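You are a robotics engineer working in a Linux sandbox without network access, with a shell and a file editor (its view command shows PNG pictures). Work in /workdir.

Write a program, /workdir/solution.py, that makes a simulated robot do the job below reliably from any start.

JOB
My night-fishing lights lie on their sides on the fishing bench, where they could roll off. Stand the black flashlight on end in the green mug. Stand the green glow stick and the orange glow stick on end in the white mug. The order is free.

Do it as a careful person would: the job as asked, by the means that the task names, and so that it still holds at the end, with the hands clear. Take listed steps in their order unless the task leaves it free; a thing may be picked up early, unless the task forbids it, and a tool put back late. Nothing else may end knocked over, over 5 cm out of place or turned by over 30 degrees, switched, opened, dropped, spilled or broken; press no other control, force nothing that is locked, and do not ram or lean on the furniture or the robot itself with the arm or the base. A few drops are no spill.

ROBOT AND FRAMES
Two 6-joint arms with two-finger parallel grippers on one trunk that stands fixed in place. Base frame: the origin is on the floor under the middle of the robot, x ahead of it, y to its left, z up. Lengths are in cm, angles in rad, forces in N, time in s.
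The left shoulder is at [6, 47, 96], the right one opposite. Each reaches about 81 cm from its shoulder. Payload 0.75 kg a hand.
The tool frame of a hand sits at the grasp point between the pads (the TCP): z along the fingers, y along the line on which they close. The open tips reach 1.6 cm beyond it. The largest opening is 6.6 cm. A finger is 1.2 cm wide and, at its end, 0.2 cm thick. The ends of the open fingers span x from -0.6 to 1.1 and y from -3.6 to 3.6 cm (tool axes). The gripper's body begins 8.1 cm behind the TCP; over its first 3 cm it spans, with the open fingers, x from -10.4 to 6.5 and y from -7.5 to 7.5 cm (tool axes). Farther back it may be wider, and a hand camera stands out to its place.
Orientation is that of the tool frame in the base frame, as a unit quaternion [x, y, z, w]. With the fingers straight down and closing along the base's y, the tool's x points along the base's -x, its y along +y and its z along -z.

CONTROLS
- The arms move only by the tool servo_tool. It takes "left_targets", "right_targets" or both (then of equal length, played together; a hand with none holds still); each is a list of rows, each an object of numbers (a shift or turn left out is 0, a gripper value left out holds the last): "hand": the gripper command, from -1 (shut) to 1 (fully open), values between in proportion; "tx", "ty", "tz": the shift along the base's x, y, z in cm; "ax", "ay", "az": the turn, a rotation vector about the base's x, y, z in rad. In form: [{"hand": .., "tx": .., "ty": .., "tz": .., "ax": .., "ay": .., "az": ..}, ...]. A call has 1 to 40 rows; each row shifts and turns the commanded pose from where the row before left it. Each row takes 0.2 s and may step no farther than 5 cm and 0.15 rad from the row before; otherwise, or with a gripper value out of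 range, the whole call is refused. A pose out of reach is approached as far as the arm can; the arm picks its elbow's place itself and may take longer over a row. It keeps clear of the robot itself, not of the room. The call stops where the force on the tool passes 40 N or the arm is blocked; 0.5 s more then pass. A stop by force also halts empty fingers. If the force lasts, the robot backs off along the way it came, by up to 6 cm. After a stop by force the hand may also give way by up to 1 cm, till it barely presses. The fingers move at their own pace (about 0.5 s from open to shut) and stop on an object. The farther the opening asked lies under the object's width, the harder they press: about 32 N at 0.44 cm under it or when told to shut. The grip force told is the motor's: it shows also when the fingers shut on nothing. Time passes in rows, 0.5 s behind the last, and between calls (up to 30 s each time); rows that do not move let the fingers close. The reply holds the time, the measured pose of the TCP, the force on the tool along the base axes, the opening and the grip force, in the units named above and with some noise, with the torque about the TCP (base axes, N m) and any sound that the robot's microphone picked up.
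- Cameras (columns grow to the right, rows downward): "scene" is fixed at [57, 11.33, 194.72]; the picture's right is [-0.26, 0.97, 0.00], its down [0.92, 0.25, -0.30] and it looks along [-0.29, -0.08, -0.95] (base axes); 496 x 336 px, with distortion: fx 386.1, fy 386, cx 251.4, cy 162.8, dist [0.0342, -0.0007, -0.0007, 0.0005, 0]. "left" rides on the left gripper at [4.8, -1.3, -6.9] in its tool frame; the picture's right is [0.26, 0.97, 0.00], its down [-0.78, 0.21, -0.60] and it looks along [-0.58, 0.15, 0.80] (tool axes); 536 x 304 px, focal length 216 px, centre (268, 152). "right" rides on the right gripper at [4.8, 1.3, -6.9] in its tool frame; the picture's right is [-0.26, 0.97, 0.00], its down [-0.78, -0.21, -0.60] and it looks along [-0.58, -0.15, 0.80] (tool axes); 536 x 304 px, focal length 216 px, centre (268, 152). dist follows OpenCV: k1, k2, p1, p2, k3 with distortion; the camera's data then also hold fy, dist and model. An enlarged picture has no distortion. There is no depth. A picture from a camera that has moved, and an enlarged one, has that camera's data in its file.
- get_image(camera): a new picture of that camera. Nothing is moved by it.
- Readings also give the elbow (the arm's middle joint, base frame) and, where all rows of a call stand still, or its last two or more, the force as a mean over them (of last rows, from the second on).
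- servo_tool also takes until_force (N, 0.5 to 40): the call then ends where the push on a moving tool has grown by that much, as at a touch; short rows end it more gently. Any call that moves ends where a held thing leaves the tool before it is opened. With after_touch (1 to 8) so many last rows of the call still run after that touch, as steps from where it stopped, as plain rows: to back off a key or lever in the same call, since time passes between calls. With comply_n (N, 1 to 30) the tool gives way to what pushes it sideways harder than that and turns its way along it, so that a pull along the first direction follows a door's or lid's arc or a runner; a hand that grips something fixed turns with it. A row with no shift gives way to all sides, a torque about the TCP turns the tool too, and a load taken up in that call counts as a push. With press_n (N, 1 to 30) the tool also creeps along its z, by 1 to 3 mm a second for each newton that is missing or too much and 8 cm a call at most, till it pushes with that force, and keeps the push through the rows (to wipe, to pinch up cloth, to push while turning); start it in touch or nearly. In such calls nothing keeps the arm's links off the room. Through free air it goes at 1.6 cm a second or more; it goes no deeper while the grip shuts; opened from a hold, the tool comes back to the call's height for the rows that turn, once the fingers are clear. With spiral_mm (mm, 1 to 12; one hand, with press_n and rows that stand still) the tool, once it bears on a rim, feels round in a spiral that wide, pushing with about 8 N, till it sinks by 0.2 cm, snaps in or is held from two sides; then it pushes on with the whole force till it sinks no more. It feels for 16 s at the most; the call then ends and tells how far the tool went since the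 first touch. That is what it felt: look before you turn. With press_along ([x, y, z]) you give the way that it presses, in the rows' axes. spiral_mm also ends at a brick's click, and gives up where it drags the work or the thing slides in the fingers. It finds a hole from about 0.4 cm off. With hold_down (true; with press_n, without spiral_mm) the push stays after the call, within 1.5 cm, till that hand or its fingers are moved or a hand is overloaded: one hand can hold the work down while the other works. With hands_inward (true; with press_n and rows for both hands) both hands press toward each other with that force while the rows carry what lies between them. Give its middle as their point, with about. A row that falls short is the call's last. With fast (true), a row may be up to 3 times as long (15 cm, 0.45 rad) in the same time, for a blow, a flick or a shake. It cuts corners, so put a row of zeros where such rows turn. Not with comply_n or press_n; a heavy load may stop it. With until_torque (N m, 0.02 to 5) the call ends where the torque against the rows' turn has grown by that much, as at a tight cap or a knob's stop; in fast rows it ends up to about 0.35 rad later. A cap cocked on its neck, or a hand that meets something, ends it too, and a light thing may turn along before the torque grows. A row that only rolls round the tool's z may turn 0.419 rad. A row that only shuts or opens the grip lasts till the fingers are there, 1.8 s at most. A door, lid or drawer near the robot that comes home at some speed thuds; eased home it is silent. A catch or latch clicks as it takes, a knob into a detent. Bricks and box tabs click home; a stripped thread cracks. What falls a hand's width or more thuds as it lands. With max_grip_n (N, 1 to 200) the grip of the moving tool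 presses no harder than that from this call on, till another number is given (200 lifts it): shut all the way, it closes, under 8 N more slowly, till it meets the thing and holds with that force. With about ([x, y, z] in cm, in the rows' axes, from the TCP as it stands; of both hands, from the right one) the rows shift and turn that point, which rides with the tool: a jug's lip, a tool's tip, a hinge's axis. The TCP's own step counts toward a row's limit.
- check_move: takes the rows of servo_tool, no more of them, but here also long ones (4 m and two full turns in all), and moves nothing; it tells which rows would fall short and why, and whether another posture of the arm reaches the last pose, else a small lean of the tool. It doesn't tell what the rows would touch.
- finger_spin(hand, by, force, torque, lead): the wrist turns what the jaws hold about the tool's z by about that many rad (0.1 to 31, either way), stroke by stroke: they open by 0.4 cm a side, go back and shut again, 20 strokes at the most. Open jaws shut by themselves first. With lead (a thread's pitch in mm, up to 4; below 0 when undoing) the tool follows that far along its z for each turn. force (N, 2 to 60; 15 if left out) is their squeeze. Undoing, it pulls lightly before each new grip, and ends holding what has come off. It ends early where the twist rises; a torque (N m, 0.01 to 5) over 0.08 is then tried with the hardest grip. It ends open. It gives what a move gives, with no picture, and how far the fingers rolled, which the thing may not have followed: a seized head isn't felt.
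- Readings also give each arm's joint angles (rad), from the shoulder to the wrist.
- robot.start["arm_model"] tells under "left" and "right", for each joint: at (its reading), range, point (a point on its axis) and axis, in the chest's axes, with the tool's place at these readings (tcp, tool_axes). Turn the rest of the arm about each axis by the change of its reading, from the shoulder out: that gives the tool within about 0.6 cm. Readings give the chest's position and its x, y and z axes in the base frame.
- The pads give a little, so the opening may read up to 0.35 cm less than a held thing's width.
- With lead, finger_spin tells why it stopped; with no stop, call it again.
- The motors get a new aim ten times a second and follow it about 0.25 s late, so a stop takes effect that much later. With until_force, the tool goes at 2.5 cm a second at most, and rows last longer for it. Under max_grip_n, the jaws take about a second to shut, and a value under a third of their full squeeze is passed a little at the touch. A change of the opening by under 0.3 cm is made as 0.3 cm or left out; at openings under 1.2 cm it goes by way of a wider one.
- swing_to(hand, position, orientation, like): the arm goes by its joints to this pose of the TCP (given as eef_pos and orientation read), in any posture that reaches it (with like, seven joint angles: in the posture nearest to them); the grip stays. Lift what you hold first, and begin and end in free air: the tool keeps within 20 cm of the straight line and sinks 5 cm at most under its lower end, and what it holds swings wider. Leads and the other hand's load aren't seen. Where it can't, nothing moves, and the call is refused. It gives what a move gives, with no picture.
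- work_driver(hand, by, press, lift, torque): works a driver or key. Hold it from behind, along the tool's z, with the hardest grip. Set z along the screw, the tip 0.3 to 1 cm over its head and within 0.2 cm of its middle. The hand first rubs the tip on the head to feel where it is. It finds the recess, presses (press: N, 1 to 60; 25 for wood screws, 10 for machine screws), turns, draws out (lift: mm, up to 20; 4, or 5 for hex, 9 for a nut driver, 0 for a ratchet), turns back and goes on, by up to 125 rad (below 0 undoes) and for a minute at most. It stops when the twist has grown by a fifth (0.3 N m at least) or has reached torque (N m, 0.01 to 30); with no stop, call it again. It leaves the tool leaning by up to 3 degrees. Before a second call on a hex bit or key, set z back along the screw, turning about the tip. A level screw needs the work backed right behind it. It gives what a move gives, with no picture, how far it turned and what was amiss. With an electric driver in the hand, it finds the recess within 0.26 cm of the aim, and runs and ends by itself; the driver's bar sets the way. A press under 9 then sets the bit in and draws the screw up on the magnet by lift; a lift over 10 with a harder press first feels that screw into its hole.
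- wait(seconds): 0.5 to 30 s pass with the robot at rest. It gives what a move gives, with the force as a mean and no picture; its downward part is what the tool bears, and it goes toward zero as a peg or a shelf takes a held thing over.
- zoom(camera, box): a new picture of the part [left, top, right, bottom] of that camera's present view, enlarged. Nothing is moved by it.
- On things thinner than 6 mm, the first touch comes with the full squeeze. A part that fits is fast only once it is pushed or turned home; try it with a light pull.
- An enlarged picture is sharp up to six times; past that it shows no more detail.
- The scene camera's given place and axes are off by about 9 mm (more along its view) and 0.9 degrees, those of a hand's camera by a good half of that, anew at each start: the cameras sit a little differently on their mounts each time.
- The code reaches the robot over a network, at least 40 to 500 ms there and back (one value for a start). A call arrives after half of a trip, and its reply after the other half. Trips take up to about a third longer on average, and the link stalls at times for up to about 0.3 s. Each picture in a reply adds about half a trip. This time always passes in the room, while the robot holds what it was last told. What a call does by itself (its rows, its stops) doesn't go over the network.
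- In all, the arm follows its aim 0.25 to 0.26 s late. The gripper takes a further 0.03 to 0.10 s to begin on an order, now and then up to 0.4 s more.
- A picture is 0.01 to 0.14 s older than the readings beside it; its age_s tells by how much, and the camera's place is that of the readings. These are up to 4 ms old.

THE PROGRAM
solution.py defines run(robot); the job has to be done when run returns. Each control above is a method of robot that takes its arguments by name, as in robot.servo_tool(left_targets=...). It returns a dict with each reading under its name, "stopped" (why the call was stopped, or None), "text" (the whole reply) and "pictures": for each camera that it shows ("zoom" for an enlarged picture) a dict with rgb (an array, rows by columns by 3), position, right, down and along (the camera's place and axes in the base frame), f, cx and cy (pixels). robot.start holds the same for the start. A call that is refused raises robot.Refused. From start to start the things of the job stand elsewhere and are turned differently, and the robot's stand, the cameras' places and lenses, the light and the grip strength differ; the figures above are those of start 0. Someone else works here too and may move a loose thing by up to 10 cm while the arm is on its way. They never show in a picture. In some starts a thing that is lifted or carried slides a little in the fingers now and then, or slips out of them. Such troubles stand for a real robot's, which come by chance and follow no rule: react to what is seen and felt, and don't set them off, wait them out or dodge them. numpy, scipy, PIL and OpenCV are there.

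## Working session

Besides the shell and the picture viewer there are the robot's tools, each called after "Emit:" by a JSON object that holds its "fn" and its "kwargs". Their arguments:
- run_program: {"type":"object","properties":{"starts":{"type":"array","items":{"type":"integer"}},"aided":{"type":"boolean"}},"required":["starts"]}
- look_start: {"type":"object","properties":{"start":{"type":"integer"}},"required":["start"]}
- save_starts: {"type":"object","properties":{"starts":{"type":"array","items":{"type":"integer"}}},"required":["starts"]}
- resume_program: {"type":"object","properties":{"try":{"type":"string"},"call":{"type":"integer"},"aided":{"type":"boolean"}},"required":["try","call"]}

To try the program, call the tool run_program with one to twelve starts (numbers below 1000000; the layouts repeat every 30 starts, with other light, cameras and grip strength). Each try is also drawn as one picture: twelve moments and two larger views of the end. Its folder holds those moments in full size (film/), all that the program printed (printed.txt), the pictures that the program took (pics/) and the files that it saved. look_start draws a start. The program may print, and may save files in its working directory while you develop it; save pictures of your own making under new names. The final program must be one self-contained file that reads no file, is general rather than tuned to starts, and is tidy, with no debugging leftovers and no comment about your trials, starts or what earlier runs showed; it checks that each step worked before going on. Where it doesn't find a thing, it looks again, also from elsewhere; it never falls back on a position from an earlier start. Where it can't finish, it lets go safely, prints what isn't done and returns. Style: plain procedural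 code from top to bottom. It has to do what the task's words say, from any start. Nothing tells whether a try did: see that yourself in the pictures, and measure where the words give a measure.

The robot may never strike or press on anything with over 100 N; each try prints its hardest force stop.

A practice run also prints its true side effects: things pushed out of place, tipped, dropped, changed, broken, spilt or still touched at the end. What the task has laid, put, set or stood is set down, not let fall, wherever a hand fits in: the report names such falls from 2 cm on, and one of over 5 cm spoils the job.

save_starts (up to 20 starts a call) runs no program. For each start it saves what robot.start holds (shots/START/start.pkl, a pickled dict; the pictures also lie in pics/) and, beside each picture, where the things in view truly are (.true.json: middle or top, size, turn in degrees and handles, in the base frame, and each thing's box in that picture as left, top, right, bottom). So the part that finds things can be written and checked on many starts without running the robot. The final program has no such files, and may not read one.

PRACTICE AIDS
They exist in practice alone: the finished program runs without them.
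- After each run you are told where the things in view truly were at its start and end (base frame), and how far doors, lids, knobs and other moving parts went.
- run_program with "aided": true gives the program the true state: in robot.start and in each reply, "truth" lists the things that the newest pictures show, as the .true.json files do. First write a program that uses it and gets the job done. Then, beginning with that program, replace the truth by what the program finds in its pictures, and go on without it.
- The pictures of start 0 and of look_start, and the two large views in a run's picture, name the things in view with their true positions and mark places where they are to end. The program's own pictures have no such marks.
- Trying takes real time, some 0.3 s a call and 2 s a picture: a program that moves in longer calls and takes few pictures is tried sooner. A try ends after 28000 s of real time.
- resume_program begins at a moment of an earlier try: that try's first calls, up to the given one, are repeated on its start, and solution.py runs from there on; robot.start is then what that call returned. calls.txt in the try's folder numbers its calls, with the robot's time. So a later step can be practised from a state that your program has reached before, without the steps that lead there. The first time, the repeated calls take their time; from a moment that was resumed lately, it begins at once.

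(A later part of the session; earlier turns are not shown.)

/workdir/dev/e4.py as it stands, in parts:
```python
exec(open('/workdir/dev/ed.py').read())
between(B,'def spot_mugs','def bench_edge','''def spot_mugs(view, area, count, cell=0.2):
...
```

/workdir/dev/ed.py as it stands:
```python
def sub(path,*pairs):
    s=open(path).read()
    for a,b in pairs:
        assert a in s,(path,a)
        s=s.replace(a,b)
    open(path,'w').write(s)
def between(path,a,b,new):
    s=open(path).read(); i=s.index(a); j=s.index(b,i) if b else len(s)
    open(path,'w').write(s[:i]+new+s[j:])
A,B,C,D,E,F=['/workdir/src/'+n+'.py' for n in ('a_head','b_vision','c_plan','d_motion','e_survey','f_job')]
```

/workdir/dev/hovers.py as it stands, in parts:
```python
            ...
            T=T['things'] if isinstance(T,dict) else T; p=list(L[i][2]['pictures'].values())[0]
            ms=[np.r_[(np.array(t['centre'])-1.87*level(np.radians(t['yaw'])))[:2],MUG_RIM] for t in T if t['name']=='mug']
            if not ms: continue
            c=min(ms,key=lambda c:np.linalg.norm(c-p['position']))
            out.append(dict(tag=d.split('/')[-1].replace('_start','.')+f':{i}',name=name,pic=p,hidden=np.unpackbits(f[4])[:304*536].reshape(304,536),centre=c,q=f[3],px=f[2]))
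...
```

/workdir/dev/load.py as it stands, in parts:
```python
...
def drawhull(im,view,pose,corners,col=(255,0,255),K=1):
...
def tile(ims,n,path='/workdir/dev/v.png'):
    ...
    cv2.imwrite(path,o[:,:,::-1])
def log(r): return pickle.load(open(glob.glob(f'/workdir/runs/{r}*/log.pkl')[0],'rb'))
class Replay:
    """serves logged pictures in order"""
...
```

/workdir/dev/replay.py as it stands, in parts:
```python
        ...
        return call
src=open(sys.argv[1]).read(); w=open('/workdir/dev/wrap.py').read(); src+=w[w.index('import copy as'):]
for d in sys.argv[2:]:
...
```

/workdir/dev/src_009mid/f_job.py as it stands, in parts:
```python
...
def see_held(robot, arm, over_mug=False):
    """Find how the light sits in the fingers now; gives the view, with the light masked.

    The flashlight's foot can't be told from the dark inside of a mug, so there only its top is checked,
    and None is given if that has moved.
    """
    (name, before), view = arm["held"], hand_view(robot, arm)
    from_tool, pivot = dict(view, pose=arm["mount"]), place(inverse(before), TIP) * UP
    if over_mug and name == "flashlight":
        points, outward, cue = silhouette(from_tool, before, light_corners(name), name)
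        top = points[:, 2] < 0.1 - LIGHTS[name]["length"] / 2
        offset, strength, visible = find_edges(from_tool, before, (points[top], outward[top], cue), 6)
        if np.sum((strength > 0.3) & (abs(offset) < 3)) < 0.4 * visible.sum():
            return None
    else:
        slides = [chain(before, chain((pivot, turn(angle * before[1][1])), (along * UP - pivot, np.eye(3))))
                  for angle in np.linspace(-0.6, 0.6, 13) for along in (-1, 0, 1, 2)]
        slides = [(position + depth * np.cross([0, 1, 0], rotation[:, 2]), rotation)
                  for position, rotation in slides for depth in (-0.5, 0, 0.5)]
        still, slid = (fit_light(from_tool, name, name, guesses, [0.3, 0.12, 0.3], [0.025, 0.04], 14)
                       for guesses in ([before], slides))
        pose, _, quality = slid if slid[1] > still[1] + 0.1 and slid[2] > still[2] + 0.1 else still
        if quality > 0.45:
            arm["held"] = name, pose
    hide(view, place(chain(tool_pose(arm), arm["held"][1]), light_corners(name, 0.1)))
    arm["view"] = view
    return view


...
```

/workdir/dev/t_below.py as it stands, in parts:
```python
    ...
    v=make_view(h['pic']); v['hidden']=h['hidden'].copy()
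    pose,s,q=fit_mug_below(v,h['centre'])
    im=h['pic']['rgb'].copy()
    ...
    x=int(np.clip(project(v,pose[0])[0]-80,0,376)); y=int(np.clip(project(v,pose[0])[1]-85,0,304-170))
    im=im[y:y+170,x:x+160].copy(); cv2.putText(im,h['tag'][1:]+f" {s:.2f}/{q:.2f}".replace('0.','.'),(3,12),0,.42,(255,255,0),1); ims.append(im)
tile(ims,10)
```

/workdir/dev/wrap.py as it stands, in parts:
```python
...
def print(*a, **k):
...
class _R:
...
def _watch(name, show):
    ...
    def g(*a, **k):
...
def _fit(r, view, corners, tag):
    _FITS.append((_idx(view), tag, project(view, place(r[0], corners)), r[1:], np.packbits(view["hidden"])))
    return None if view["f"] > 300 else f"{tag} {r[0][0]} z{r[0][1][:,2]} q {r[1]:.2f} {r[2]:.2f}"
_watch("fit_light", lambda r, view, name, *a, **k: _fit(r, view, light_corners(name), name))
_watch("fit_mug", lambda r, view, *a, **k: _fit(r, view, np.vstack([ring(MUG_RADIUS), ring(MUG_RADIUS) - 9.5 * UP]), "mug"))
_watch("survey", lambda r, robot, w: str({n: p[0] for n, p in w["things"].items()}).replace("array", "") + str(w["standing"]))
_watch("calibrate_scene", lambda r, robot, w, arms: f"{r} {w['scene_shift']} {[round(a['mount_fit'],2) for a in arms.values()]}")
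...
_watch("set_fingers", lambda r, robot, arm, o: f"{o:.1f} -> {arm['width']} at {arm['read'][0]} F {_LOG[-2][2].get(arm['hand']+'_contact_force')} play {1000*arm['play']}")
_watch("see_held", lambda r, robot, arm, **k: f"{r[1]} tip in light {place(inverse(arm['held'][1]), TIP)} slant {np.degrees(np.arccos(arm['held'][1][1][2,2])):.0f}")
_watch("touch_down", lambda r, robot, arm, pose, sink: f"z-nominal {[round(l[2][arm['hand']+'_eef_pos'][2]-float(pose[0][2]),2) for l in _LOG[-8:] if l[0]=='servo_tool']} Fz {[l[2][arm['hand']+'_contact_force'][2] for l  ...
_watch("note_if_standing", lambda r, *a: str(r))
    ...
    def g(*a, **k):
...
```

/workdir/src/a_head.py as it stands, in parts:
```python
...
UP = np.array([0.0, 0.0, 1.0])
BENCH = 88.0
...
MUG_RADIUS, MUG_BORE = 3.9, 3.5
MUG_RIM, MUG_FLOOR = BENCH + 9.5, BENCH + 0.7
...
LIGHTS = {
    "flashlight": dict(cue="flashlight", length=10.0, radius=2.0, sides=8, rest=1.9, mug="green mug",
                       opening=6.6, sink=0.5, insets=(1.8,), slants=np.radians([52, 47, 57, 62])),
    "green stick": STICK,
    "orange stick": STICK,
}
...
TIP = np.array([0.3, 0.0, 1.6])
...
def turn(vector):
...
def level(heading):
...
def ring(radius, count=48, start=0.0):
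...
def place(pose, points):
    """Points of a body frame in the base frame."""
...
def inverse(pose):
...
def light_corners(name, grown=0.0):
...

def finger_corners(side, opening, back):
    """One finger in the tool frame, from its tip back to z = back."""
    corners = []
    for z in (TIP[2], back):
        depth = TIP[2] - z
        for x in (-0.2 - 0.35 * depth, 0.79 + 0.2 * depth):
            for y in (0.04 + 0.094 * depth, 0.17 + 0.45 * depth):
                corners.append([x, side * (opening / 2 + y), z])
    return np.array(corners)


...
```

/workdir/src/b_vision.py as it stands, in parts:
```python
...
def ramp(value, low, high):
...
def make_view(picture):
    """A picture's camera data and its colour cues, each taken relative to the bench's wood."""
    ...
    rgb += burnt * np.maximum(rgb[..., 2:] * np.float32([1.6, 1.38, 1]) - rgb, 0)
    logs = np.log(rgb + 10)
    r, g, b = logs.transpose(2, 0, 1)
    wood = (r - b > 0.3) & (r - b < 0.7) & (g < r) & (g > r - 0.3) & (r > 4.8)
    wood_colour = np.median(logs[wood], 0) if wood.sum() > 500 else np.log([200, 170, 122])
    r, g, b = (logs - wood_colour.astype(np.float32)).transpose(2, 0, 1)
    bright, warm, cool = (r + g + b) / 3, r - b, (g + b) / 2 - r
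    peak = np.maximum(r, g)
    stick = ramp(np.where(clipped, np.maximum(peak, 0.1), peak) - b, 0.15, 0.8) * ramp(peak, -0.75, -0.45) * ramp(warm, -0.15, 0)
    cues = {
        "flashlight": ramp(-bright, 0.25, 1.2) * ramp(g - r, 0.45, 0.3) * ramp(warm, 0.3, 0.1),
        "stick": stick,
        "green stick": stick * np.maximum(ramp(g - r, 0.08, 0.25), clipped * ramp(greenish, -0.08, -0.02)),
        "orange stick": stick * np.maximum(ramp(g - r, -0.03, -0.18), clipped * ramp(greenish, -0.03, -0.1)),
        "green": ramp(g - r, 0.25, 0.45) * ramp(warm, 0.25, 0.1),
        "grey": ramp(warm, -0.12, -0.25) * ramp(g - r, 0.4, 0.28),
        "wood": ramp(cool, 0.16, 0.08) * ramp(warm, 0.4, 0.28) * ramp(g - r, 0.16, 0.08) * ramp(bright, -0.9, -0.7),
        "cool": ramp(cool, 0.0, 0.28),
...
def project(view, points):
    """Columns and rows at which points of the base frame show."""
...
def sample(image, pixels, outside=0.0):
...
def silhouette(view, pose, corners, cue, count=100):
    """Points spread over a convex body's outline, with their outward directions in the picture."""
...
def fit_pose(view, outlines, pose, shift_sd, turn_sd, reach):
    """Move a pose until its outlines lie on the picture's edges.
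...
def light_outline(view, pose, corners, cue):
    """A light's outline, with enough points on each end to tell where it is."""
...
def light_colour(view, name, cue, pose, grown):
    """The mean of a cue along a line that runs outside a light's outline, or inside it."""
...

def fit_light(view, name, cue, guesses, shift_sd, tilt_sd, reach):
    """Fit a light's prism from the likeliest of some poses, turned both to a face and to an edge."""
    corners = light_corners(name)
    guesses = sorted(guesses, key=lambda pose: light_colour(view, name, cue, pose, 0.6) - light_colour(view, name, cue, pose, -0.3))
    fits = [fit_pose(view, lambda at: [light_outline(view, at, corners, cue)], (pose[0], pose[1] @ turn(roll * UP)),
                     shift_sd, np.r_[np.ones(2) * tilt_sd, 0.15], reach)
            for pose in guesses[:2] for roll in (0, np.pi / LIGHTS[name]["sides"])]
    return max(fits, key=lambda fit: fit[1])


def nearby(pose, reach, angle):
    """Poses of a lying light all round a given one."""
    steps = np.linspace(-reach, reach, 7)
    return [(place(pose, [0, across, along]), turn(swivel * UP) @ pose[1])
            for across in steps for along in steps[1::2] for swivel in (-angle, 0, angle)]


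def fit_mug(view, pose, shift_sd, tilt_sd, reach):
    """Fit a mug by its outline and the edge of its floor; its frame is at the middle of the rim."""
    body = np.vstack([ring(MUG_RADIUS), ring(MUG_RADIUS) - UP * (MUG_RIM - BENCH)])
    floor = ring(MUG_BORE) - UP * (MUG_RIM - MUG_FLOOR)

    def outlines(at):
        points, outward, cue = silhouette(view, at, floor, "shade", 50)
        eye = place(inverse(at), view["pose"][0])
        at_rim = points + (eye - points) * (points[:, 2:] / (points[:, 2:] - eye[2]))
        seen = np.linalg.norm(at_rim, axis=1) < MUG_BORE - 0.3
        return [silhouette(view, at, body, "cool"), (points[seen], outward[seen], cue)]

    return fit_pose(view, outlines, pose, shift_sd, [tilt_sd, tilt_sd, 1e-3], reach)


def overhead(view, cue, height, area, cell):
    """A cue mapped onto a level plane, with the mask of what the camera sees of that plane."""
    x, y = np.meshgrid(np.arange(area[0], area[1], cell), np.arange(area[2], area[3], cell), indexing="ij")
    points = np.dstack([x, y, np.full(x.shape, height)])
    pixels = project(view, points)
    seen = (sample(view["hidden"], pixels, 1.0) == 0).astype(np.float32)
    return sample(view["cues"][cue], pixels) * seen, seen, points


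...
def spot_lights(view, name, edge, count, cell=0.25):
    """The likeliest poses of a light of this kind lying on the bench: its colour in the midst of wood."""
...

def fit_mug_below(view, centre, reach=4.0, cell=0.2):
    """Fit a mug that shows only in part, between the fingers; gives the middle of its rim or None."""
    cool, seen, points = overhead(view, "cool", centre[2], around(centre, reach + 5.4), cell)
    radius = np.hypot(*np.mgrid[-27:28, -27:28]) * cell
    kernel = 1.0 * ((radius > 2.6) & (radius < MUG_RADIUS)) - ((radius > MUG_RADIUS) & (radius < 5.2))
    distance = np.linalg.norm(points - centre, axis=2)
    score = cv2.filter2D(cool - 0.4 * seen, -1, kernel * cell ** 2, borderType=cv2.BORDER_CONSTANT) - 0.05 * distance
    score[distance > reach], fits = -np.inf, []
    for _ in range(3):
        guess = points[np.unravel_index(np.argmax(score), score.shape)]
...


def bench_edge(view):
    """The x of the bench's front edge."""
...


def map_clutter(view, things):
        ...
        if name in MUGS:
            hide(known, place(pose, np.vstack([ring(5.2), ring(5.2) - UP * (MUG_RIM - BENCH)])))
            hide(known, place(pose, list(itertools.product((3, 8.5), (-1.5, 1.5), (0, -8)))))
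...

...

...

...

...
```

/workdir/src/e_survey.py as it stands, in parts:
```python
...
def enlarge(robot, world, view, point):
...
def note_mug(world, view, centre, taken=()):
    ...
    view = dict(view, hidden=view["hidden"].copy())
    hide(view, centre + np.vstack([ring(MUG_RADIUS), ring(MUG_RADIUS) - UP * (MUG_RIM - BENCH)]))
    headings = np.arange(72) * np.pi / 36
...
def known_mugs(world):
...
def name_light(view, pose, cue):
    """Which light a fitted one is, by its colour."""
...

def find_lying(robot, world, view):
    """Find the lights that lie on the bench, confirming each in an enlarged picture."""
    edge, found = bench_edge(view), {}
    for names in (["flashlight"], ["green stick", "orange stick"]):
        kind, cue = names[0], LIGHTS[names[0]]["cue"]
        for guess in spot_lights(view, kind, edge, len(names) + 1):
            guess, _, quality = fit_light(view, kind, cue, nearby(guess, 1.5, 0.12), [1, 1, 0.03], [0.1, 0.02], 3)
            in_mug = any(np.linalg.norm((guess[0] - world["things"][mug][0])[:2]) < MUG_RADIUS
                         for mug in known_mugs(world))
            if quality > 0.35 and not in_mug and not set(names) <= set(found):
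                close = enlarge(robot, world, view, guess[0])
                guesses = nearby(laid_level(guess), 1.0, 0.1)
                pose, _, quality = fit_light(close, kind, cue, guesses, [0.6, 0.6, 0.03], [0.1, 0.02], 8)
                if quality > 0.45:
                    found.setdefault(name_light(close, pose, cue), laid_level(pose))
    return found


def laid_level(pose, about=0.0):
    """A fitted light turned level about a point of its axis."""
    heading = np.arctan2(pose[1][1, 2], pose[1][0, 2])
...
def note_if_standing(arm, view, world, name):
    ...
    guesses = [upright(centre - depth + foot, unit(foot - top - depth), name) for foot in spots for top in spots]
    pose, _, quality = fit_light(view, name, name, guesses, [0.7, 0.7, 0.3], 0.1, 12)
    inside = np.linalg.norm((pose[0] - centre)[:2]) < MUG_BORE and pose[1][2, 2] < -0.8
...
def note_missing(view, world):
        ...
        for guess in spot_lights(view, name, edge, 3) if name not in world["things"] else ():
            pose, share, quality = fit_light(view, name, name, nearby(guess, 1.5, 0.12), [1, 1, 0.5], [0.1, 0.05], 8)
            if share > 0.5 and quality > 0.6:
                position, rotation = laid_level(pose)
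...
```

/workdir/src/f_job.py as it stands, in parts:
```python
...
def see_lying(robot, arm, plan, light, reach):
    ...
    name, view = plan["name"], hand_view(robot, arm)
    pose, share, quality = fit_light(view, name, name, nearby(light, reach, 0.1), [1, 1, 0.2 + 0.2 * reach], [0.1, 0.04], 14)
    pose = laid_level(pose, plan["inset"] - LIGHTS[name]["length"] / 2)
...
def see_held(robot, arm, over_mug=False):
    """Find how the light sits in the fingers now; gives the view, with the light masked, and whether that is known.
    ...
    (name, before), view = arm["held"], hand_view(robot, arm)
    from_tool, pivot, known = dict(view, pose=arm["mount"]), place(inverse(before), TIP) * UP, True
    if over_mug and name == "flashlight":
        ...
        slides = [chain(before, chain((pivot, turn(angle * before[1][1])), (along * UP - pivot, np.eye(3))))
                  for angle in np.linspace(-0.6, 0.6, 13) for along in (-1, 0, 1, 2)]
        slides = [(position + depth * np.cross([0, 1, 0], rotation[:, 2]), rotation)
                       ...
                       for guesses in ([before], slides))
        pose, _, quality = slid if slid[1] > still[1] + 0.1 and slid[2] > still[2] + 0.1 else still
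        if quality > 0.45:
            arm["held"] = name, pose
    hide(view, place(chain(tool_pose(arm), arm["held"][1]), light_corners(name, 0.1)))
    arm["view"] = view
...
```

```bash
cd /workdir && cat > /tmp/e3.py <<'EOF'
exec(open('/workdir/dev/ed.py').read())
between(B,'def fit_mug_below(','def bench_edge(','')
sub(B,('''def overhead(view, cue''','''def fit_mug_below(view, mug, reach):
    """Fit a mug that shows only in part, between the fingers, from the likeliest places within reach."""
    points, outward, cue = silhouette(view, mug, MUG_BODY, "cool")
    off_handle = (points[:, 0] < 0) | (abs(points[:, 1]) > 1.2)
    steps = np.arange(-reach, reach, 0.2)
    shifts = np.array([shift for shift in itertools.product(steps, steps, [0]) if np.linalg.norm(shift) < reach])
    pixels, score = project(view, place(mug, points) + shifts[:, None]), -0.5 * np.linalg.norm(shifts, axis=1)
    for span in (2, 5):
        inner, outer = pixels - span * outward, pixels + span * outward
        seen = sample(view["hidden"], inner, 1.0) + sample(view["hidden"], outer, 1.0) == 0
        contrast = sample(view["cues"][cue], inner) - sample(view["cues"][cue], outer)
        score += np.sum((np.minimum(contrast, 0.5) - 0.15) * seen * off_handle, 1)
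    fits = []
    for _ in range(2):
        best = shifts[np.argmax(score)]
        score[np.linalg.norm(shifts - best, axis=1) < 0.7] = -np.inf
        fits.append(fit_mug(view, (mug[0] + best, np.eye(3)), [0.6, 0.6, 0.3], 0.01, 6))
    return max(fits, key=lambda fit: fit[1])


def overhead(view, cue'''),
('''    body = np.vstack([ring(MUG_RADIUS), ring(MUG_RADIUS) - UP * (MUG_RIM - BENCH)])
''',''),('silhouette(view, at, body, "cool")','silhouette(view, at, mug_corners(), "cool")'),('MUG_BODY','mug_corners()'),
('np.vstack([ring(5.2), ring(5.2) - UP * (MUG_RIM - BENCH)])','mug_corners(1.3)'))
sub(E,('centre + np.vstack([ring(MUG_RADIUS), ring(MUG_RADIUS) - UP * (MUG_RIM - BENCH)])','centre + mug_corners()'))
sub(A,('''def finger_corners(''','''def mug_corners(grown=0.0):
    """A mug's body; its frame is at the middle of the rim, with x toward the handle."""
    return np.vstack([ring(MUG_RADIUS + grown), ring(MUG_RADIUS + grown) - UP * (MUG_RIM - BENCH)])


def finger_corners('''))
sub('/workdir/dev/hovers.py',("ms=[np.r_[(np.array(t['centre'])-1.87*level(np.radians(t['yaw'])))[:2],MUG_RIM] for t","ms=[(np.r_[(np.array(t['centre'])-1.87*level(np.radians(t['yaw'])))[:2],MUG_RIM],turn(np.radians(t['yaw'])*UP)) for t"),("np.linalg.norm(c-p","np.linalg.norm(c[0]-p"))
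sub('/workdir/dev/t_below.py',("fit_mug_below(v,h['centre'])","fit_mug_below(v,h['centre'],4.5)"))
EOF
python /tmp/e3.py; python dev/hovers.py; python dev/t_below.py s 0 70
```

```text
96 34
```

View /workdir/dev/v.png

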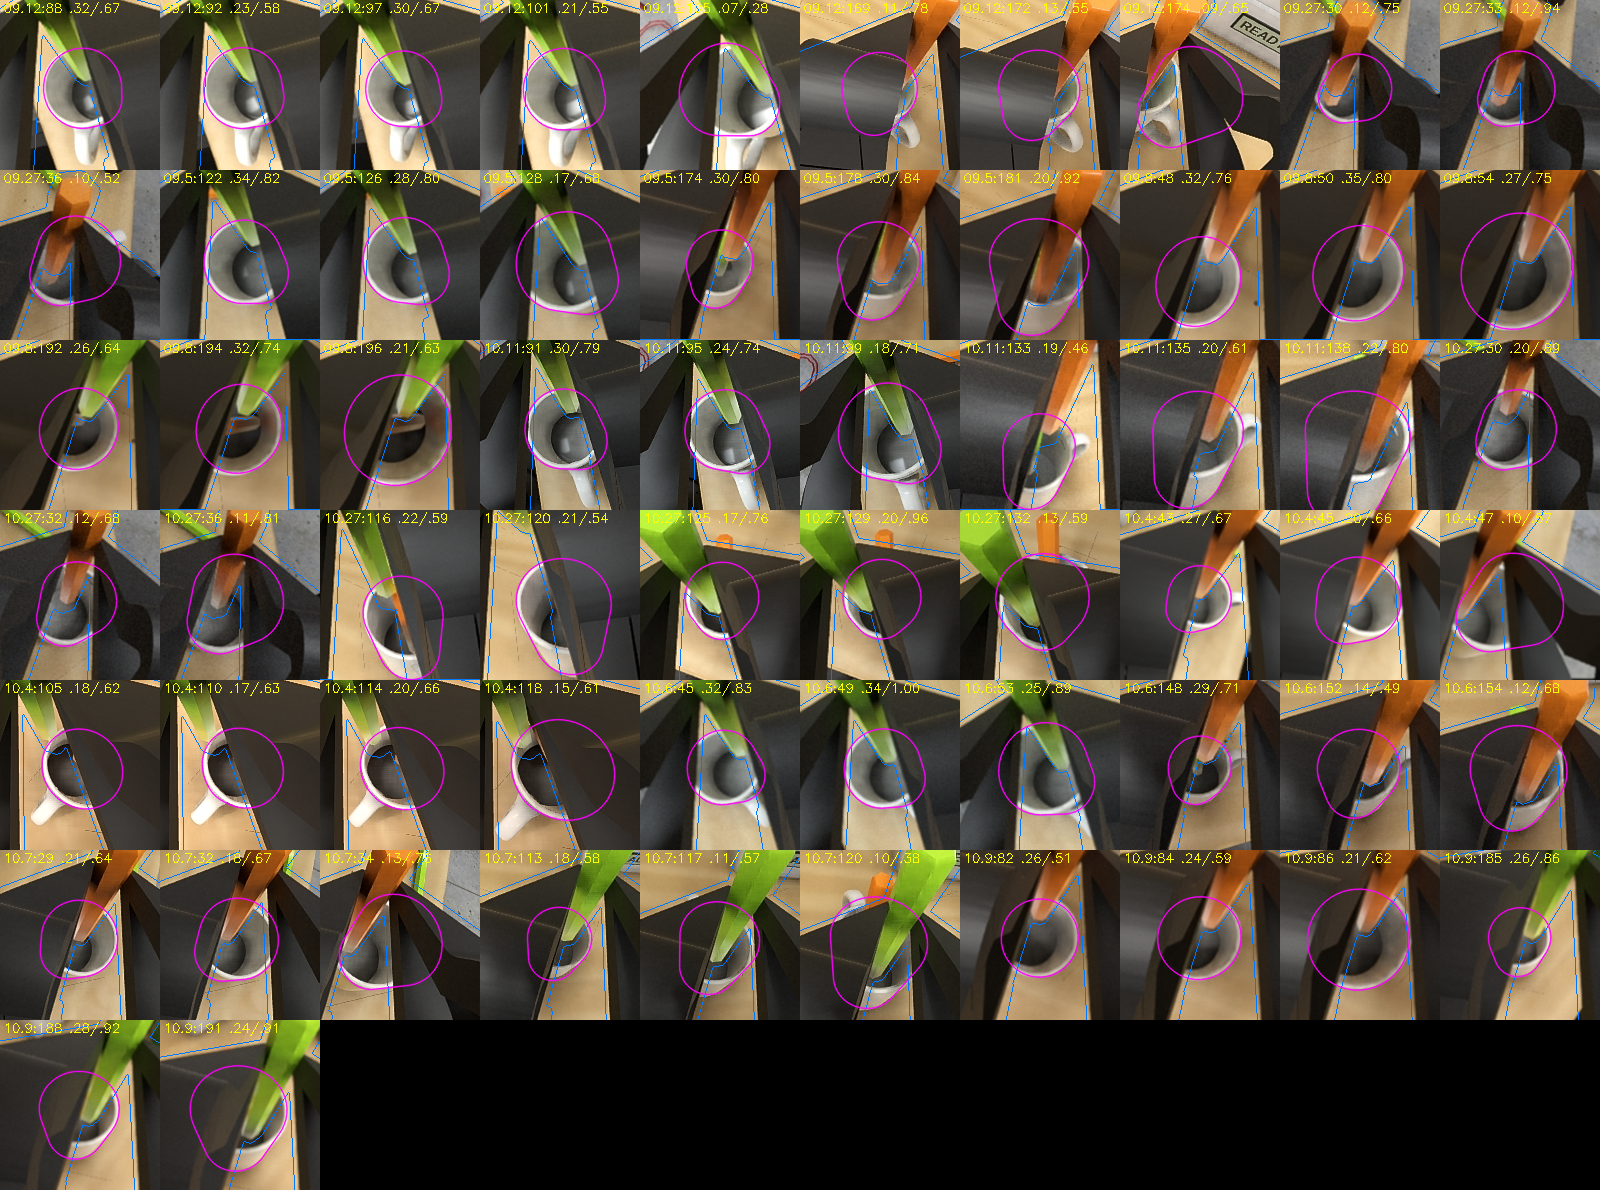

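```bash
cd /workdir && cat > /tmp/e4.py <<'EOF'
exec(open('/workdir/dev/ed.py').read())
between(B,'def fit_mug_below(','def overhead(','''def fit_mug_below(view, mug, reach):
    """Fit a mug that shows only in part, between the fingers, from the likeliest places within reach."""
    points, outward, _ = silhouette(view, mug, mug_corners(), "cool")
    off_handle = (points[:, 0] < 0) | (abs(points[:, 1]) > 1.2)
    steps = np.arange(-reach, reach, 0.15)
    shifts = np.array([shift for shift in itertools.product(steps, steps, [0]) if np.linalg.norm(shift) < reach])
    outline, bore, lip = (project(view, place(mug, line) + shifts[:, None])
                          for line in (points[off_handle], ring(MUG_BORE - 0.4, 100), ring(MUG_BORE + 0.2, 100)))
    pairs = [("cool", outline - span * outward[off_handle], outline + span * outward[off_handle]) for span in (2, 5)]
    score, fits = -0.5 * np.linalg.norm(shifts, axis=1), []
    for cue, inner, outer in pairs + [("shade", bore, lip)]:
        seen = sample(view["hidden"], inner, 1.0) + sample(view["hidden"], outer, 1.0) == 0
        contrast = sample(view["cues"][cue], inner) - sample(view["cues"][cue], outer)
        score += np.sum((np.clip(contrast, -0.3, 0.5) - 0.1) * seen, 1)
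    return fit_mug(view, (mug[0] + shifts[np.argmax(score)], np.eye(3)), [0.5, 0.5, 0.3], 0.01, 6)


''')
sub(B,('score, fits = -0.5 * np.linalg.norm(shifts, axis=1), []','score = -0.5 * np.linalg.norm(shifts, axis=1)'))
EOF
python /tmp/e4.py; cat > dev/t_below2.py <<'EOF'
exec(open('/workdir/dev/load.py').read())
H=pickle.load(open('/workdir/dev/hovers.pkl','rb'))
for h in H:
    v=make_view(h['pic']); v['hidden']=h['hidden'].copy(); c,R=h['centre']
    f0=fit_mug_below(v,(c,R),4.5); F=[fit_mug_below(v,(f0[0][0]*[1,1,0]+UP*(MUG_RIM+dz)+d,turn(a*UP)@R),4.5) for d,dz,a in zip(ring(2.5,4,.4),(0,.8,-.6,.4),(0,.15,-.15,0))]
    eye=v['pose'][0]; P=np.array([eye+(f[0][0]-eye)*(MUG_RIM-eye[2])/(f[0][0][2]-eye[2]) for f in [f0]+F]); sp=np.linalg.norm(P-np.median(P,0),axis=1)
    if sp.max()>.6 or min(f[1] for f in F)<.1 or min(f[2] for f in F)<.45: print(h['tag'],h['name'][:2],'cam h %.0f'%(eye[2]-MUG_RIM),sp.round(1),np.array([f[1] for f in [f0]+F]),np.array([f[2] for f in [f0]+F]))
EOF
time python dev/t_below2.py
```

```text
009.12:92 gr cam h 21 [0.  0.  0.3 0.1 0.1] [0.23 0.23 0.17 0.22 0.22] [0.58 0.58 0.42 0.52 0.53]
009.12:101 gr cam h 21 [0.  0.  0.3 0.1 0.1] [0.21 0.21 0.16 0.21 0.21] [0.56 0.56 0.42 0.56 0.56]
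009.12:105 gr cam h 17 [0.  0.7 0.8 1.5 0.7] [0.1  0.15 0.04 0.08 0.12] [0.33 0.54 0.14 0.31 0.45]
009.12:174 or cam h 16 [0.3 0.2 0.3 0.2 0.5] [0.08 0.09 0.09 0.1  0.07] [0.53 0.69 0.73 0.67 0.53]
009.27:30 or cam h 24 [0.1 0.1 0.1 0.2 1.6] [0.04 0.06 0.06 0.06 0.12] [0.23 0.33 0.33 0.32 0.79]
009.27:33 or cam h 22 [0.1 0.  0.2 0.1 0.5] [0.05 0.05 0.06 0.05 0.05] [0.35 0.35 0.41 0.35 0.38]
009.27:36 or cam h 18 [0.  0.1 0.3 0.1 1.7] [0.02 0.02 0.02 0.02 0.09] [0.15 0.14 0.14 0.13 0.41]
009.27:91 fl cam h 19 [0.  0.  0.3 0.2 0.2] [0.14 0.14 0.22 0.22 0.21] [0.3  0.3  0.5  0.46 0.48]
009.27:93 fl cam h 18 [0.  0.  0.2 0.2 0.1] [0.22 0.21 0.22 0.26 0.2 ] [0.5  0.47 0.51 0.56 0.45]
009.27:96 fl cam h 15 [0.  0.  0.3 0.2 0.1] [0.19 0.19 0.21 0.22 0.19] [0.44 0.44 0.5  0.51 0.44]
009.5:31 fl cam h 19 [0.  0.  0.2 0.1 1.2] [0.24 0.24 0.22 0.23 0.09] [0.74 0.74 0.71 0.67 0.31]
009.5:46 fl cam h 15 [0.  0.  0.2 0.2 1.2] [0.26 0.26 0.25 0.25 0.1 ] [0.9  0.9  0.92 0.86 0.35]
009.8:98 fl cam h 23 [0.  0.  0.2 0.1 0.1] [0.19 0.19 0.15 0.2  0.16] [0.53 0.54 0.43 0.54 0.46]
009.8:101 fl cam h 18 [0.  0.  0.3 0.3 0.2] [0.15 0.13 0.13 0.14 0.16] [0.45 0.4  0.45 0.39 0.53]
009.8:112 fl cam h 15 [0.  0.9 0.2 0.2 0.1] [0.28 0.05 0.22 0.23 0.26] [0.83 0.13 0.67 0.65 0.78]
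010.11:35 fl cam h 21 [0.1 1.  0.1 0.2 0. ] [0.29 0.07 0.27 0.3  0.29] [0.8  0.15 0.76 0.8  0.78]
010.11:43 fl cam h 16 [0.  1.  0.2 0.2 0.1] [0.25 0.08 0.24 0.26 0.25] [0.76 0.2  0.81 0.73 0.78]
010.11:99 gr cam h 16 [0.  0.  0.2 0.1 3.2] [0.17 0.18 0.15 0.17 0.05] [0.68 0.71 0.62 0.68 0.15]
010.27:30 or cam h 22 [0.  0.5 0.3 0.1 0.2] [0.09 0.09 0.09 0.06 0.09] [0.33 0.32 0.35 0.22 0.34]
010.27:32 or cam h 21 [0.1 0.2 0.8 0.2 0.4] [0.12 0.12 0.07 0.15 0.13] [0.68 0.68 0.31 0.75 0.8 ]
010.27:36 or cam h 17 [0.  0.  1.5 1.7 0.1] [0.11 0.11 0.04 0.04 0.11] [0.88 0.76 0.2  0.19 0.81]
010.27:76 fl cam h 20 [0.1 1.  0.1 0.2 0. ] [0.22 0.09 0.23 0.21 0.23] [0.57 0.31 0.6  0.51 0.59]
010.27:78 fl cam h 16 [0.1 0.9 0.1 0.3 0. ] [0.22 0.09 0.21 0.18 0.24] [0.52 0.29 0.55 0.42 0.57]
010.27:120 gr cam h 18 [0.  0.  0.2 0.2 0.1] [0.21 0.21 0.16 0.21 0.18] [0.54 0.54 0.43 0.54 0.49]
010.27:132 gr cam h 18 [0.  0.  0.2 0.4 0.3] [0.1  0.09 0.11 0.09 0.1 ] [0.5  0.48 0.41 0.52 0.42]
010.4:47 or cam h 16 [0.1 0.  0.3 0.2 2.2] [0.1  0.09 0.09 0.11 0.06] [0.6  0.55 0.61 0.65 0.24]
010.6:152 or cam h 20 [0.  0.  0.2 0.1 0.1] [0.14 0.12 0.15 0.14 0.15] [0.49 0.43 0.56 0.51 0.56]
010.6:154 or cam h 16 [0.3 0.  0.4 0.2 0.1] [0.11 0.07 0.08 0.07 0.08] [0.61 0.41 0.45 0.39 0.45]
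010.7:76 fl cam h 15 [0.  0.  0.2 0.2 0.1] [0.17 0.17 0.22 0.16 0.19] [0.43 0.43 0.56 0.39 0.48]
010.7:117 gr cam h 19 [0.  0.1 0.4 0.2 0.1] [0.09 0.05 0.03 0.08 0.08] [0.39 0.21 0.16 0.32 0.33]
010.7:120 gr cam h 15 [1.  0.  0.6 1.2 0.3] [0.06 0.1  0.09 0.07 0.08] [0.21 0.38 0.33 0.32 0.27]
010.9:120 fl cam h 19 [0.  0.1 0.2 0.3 0.1] [0.11 0.12 0.12 0.11 0.12] [0.37 0.38 0.41 0.35 0.41]
real	0m58.386s
user	0m56.515s
sys	0m2.060s
```

```bash
cd /workdir && cat > dev/t_below3.py <<'EOF'
import sys; exec(open('/workdir/dev/load.py').read())
H=pickle.load(open('/workdir/dev/hovers.pkl','rb')); ims=[];cs=[]
for h in H:
    if h['tag'] not in sys.argv[1:]: continue
    v=make_view(h['pic']); v['hidden']=h['hidden'].copy()
    pose,s,q=fit_mug_below(v,h['centre'],4.5)
    x=int(np.clip(project(v,pose[0])[0]-65,0,376)); y=int(np.clip(project(v,pose[0])[1]-65,0,304-170))
    for im,out in ((h['pic']['rgb'].copy(),ims),(np.dstack([(v['cues']['cool']*255).astype(np.uint8)]*3),cs)):
        cv2.drawContours(im,cv2.findContours(h['hidden'],cv2.RETR_LIST,cv2.CHAIN_APPROX_NONE)[0],-1,(0,120,255),1)
        im=cv2.resize(im,None,fx=2,fy=2); drawhull(im,v,pose,mug_corners(),K=2); drawhull(im,v,pose,ring(3.5),K=2); drawhull(im,v,pose,ring(3.5)-8.8*UP,(255,255,0),K=2)
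        im=im[2*y:2*y+280,2*x:2*x+260].copy(); cv2.putText(im,h['tag'][1:]+f" {s:.2f}/{q:.2f}".replace('0.','.'),(3,12),0,.42,(255,255,0),1); out.append(im)
tile(ims+cs,len(ims))
EOF
python dev/t_below3.py 009.27:30 010.27:30 010.9:120 009.27:91 010.7:117 009.8:101
```

```text
(no output)
```

View /workdir/dev/v.png

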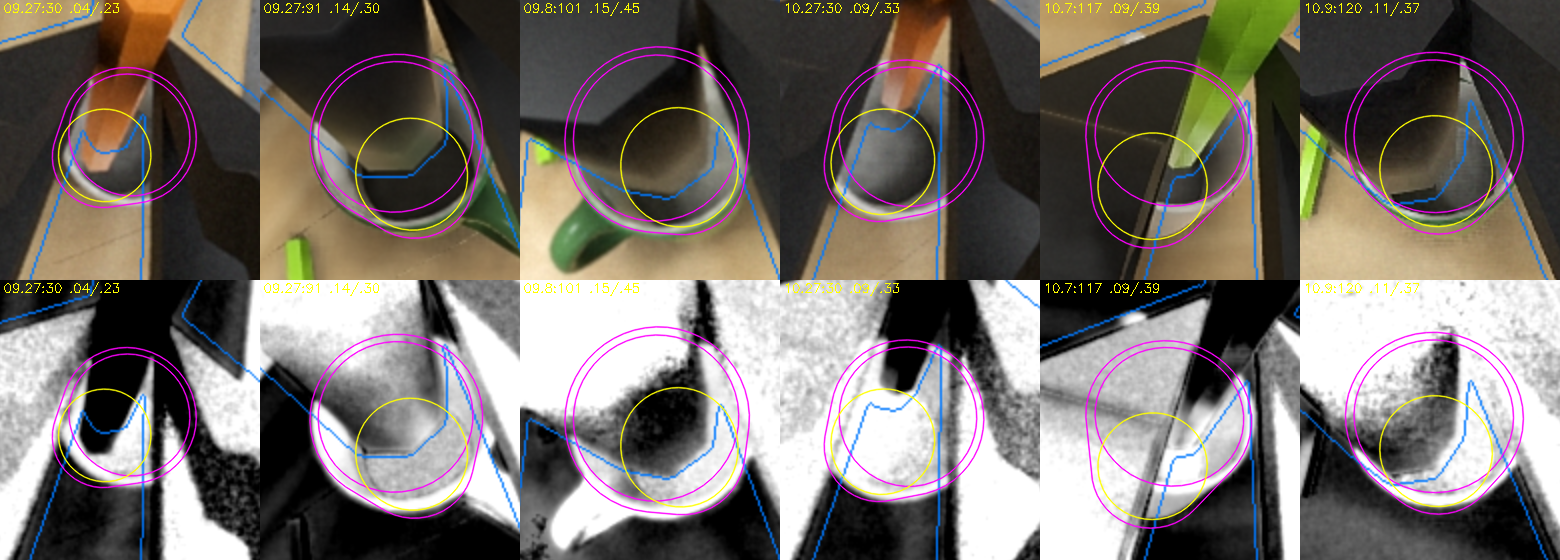

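```bash
cd /workdir && cat > /tmp/e5.py <<'EOF'
exec(open('/workdir/dev/ed.py').read())
sub(B,('''    return fit_mug(view, (mug[0] + shifts[np.argmax(score)], np.eye(3)), [0.5, 0.5, 0.3], 0.01, 6)
''','''
    def outlines(at):
        return [silhouette(view, at, mug_corners(), "cool"), silhouette(view, at, ring(MUG_BORE), "shade", 50)]

    for _ in range(3):
        best = shifts[np.argmax(score)]
        score[np.linalg.norm(shifts - best, axis=1) < 0.5] = -np.inf
        fits.append(fit_pose(view, outlines, (mug[0] + best, np.eye(3)), [0.5, 0.5, 0.3], [0.035, 0.035, 1e-3], 5))
    return max(fits, key=lambda fit: fit[1])
'''),('score = -0.5 * np.linalg.norm(shifts, axis=1)','score, fits = -0.5 * np.linalg.norm(shifts, axis=1), []'))
EOF
python /tmp/e5.py; python dev/t_below2.py;  python dev/t_below3.py 009.27:30 010.27:30 010.9:120 009.27:91 010.7:117 009.8:101
```

```text
009.12:105 gr cam h 17 [0.1 0.  0.2 0.1 0.1] [0.09 0.1  0.1  0.1  0.1 ] [0.45 0.47 0.52 0.44 0.47]
009.12:174 or cam h 16 [0.  0.  0.2 0.1 5.7] [0.08 0.08 0.07 0.09 0.08] [0.5  0.5  0.3  0.57 0.55]
009.27:33 or cam h 22 [0.  0.5 0.1 0.1 0.2] [0.13 0.09 0.13 0.13 0.12] [0.73 0.58 0.83 0.73 0.72]
009.27:36 or cam h 18 [0.  0.  1.8 0.2 0.1] [0.07 0.08 0.06 0.08 0.08] [0.37 0.39 0.47 0.57 0.38]
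009.5:31 fl cam h 19 [0.  0.  0.2 0.1 0.6] [0.25 0.25 0.23 0.26 0.12] [0.7  0.72 0.69 0.71 0.34]
009.5:46 fl cam h 15 [0.  0.  0.2 0.2 0.4] [0.23 0.23 0.21 0.28 0.12] [0.72 0.72 0.69 0.84 0.39]
010.27:36 or cam h 17 [0.  0.  0.2 0.4 0.1] [0.08 0.09 0.1  0.11 0.08] [0.5  0.57 0.65 0.67 0.5 ]
010.4:47 or cam h 16 [0.  0.  0.2 0.1 0.1] [0.11 0.11 0.09 0.11 0.1 ] [0.62 0.62 0.58 0.59 0.58]
010.7:34 or cam h 16 [0.1 0.1 0.1 2.  0. ] [0.11 0.11 0.09 0.11 0.1 ] [0.59 0.59 0.56 0.59 0.58]
010.7:120 gr cam h 15 [0.1 0.1 1.5 0.1 0.8] [0.09 0.09 0.08 0.11 0.09] [0.37 0.36 0.27 0.5  0.32]
```

View /workdir/dev/v.png

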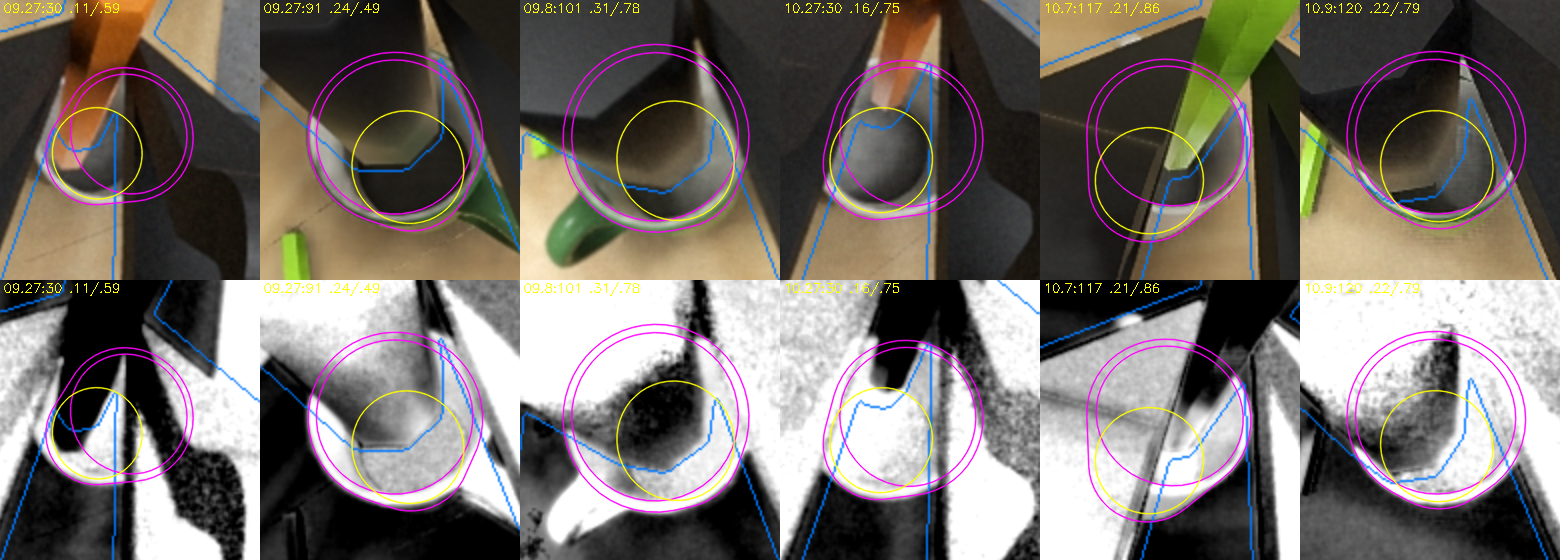

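```bash
cd /workdir && cat > /tmp/e6.py <<'EOF'
exec(open('/workdir/dev/ed.py').read())
sub(B,('''    stick = ramp(np.where(clipped, np.maximum(peak, 0.1), peak) - b, 0.15, 0.8) * ramp(peak, -0.75, -0.45) * ramp(warm, -0.15, 0)
''','''    vivid = ramp(np.where(clipped, np.maximum(peak, 0.1), peak) - b, 0.15, 0.8) * ramp(warm, -0.15, 0)
    # In deep shade wood looks vivid too, so there only a clear green or orange counts.
    stick = vivid * np.maximum(ramp(peak, -0.75, -0.45), ramp(peak, -1.7, -1.3) * ramp(abs(g - r + 0.08), 0.2, 0.32))
'''))
between(B,'def fit_light(','def nearby(','''def light_contrast(view, name, cue, pose):
    return light_colour(view, name, cue, pose, -0.3) - light_colour(view, name, cue, pose, 0.6)


def fit_light(view, name, cue, guesses, shift_sd, tilt_sd, reach):
    """Fit a light's prism from the likeliest of some poses, turned both to a face and to an edge.

    Gives what fit_pose gives and the evidence for it, from 0 to 2: its share of edges plus its contrast.
    """
    corners = light_corners(name)
    guesses = sorted(guesses, key=lambda pose: -light_contrast(view, name, cue, pose))
    fits = [fit_pose(view, lambda at: [light_outline(view, at, corners, cue)], (pose[0], pose[1] @ turn(roll * UP)),
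                     shift_sd, np.r_[np.ones(2) * tilt_sd, 0.15], reach)
            for pose in guesses[:2] for roll in (0, np.pi / LIGHTS[name]["sides"])]
    return max(((*fit, fit[1] + light_contrast(view, name, cue, fit[0])) for fit in fits), key=lambda fit: fit[3])


''')
between(E,'def find_lying(','def laid_level(','''def find_lying(robot, world, view):
    """Find the lights that lie on the bench, confirming each in an enlarged picture."""
    edge, found = bench_edge(view), {}
    mugs = np.reshape([world["things"][mug][0][:2] for mug in known_mugs(world)], (-1, 2))
    for names in (["flashlight"], ["green stick", "orange stick"]):
        kind, cue = names[0], LIGHTS[names[0]]["cue"]
        fits = [fit_light(view, kind, cue, nearby(guess, 1.5, 0.12), [1, 1, 0.03], [0.1, 0.02], 3)
                for guess in spot_lights(view, kind, edge, 5)]
        for guess, share, _, _ in sorted(fits, key=lambda fit: -fit[3]):
            in_mug = (np.linalg.norm(mugs - guess[0][:2], axis=1) < MUG_RADIUS + 1).any()
            if share > 0.35 and not in_mug and not set(names) <= set(found):
                close, guesses = enlarge(robot, world, view, guess[0]), nearby(laid_level(guess), 1.0, 0.1)
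                pose, share, _, evidence = fit_light(close, kind, cue, guesses, [0.6, 0.6, 0.03], [0.1, 0.02], 8)
                name = name_light(close, pose, cue)
                if share > 0.45 and evidence > (1.25 if name in world["standing"] else 1.0):
                    found.setdefault(name, laid_level(pose))
    return found


''')
sub(E,('pose, _, quality = fit_light(view, name, name, guesses, [0.7, 0.7, 0.3], 0.1, 12)','pose, _, quality, _ = fit_light(view, name, light["in_mug"] or name, guesses, [0.7, 0.7, 0.3], 0.1, 12)'),
('''            pose, share, quality = fit_light(view, name, name, nearby(guess, 1.5, 0.12), [1, 1, 0.5], [0.1, 0.05], 8)
            if share > 0.5 and quality > 0.6:''','''            pose, share, _, evidence = fit_light(view, name, name, nearby(guess, 1.5, 0.12), [1, 1, 0.5], [0.1, 0.05], 8)
            if share > 0.5 and evidence > 1.1:'''),
('light["in_mug"] or name','"shade" if name == "flashlight" else name'))
sub(F,('pose, share, quality = fit_light(view, name, name, nearby(light','pose, share, quality, _ = fit_light(view, name, name, nearby(light'),
('for along in (-1, 0, 1, 2)]','for along in (-2, -1, 0, 1, 2)]'),
('''        pose, _, quality = slid if slid[1] > still[1] + 0.1 and slid[2] > still[2] + 0.1 else still
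        if quality > 0.45:
            arm["held"] = name, pose
''','''        pose, _, quality, _ = slid if slid[3] > still[3] + 0.12 else still
        known = quality > 0.45
        arm["held"] = name, pose if known else before
'''),
('from_tool, pivot, known = dict(view, pose=arm["mount"]), place(inverse(before), TIP) * UP, True','from_tool, pivot = dict(view, pose=arm["mount"]), place(inverse(before), TIP) * UP'))
sub('/workdir/dev/wrap.py',('q {r[1]:.2f} {r[2]:.2f}"','q {np.array(r[1:])}"'),('_watch("survey"','_watch("fit_mug_below", lambda r, view, *a, **k: _fit(r, view, mug_corners(), "mug"))\n_watch("survey"'))
EOF
python /tmp/e6.py; cat > dev/t_held.py <<'EOF'
"""t_held.py RUNGLOB f|s a b: replay see_held chains"""
import sys; exec(open('/workdir/dev/load.py').read())
ims=[]; _fl=fit_light; got=[]
def fit_light(*a):
    r=_fl(*a); got.append(r); return r
for d in sorted(glob.glob('/workdir/runs/'+sys.argv[1])):
    L=pickle.load(open(d+'/log.pkl','rb')); held=None
    for s in pickle.load(open(d+'/states.pkl','rb')):
        if s['fn']!='see_held' or (s['arm']['held'][0]=='flashlight')!=(sys.argv[2]=='f'): continue
        arm=s['arm']; first=L[s['i']-1][0]=='servo_tool' and any('hand' in r for r in list(L[s['i']-1][1].values())[0])
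        if not first and held: arm['held']=held
        got.clear(); v,known=see_held(Replay(L,s['i']),arm,**s['k']); held=arm['held']
        im=v['rgb'].copy(); drawhull(im,dict(v,pose=arm['mount']),held[1],light_corners(held[0]),(255,0,255) if known else (255,0,0))
        im=im[20:230,178:358].copy() if sys.argv[2]=='f' else im[10:230,205:335].copy()
        t=place(inverse(held[1]),TIP)
        for k,txt in enumerate([d.split('start')[1]+f":{s['i']} {np.degrees(np.arccos(held[1][1][2,2])):.0f} {t[2]:.1f}"]+[f"{g[2]:.2f} {g[3]:.2f}" for g in got]):
            cv2.putText(im,txt,(3,12+13*k),0,.42,(0,0,0),3); cv2.putText(im,txt,(3,12+13*k),0,.42,(255,255,0),1)
        ims.append(im)
tile(ims[int(sys.argv[3]):int(sys.argv[4])],9 if sys.argv[2]=='f' else 12); print(len(ims))
EOF
python dev/t_held.py '010*' f 0 45
```

```text
38
```

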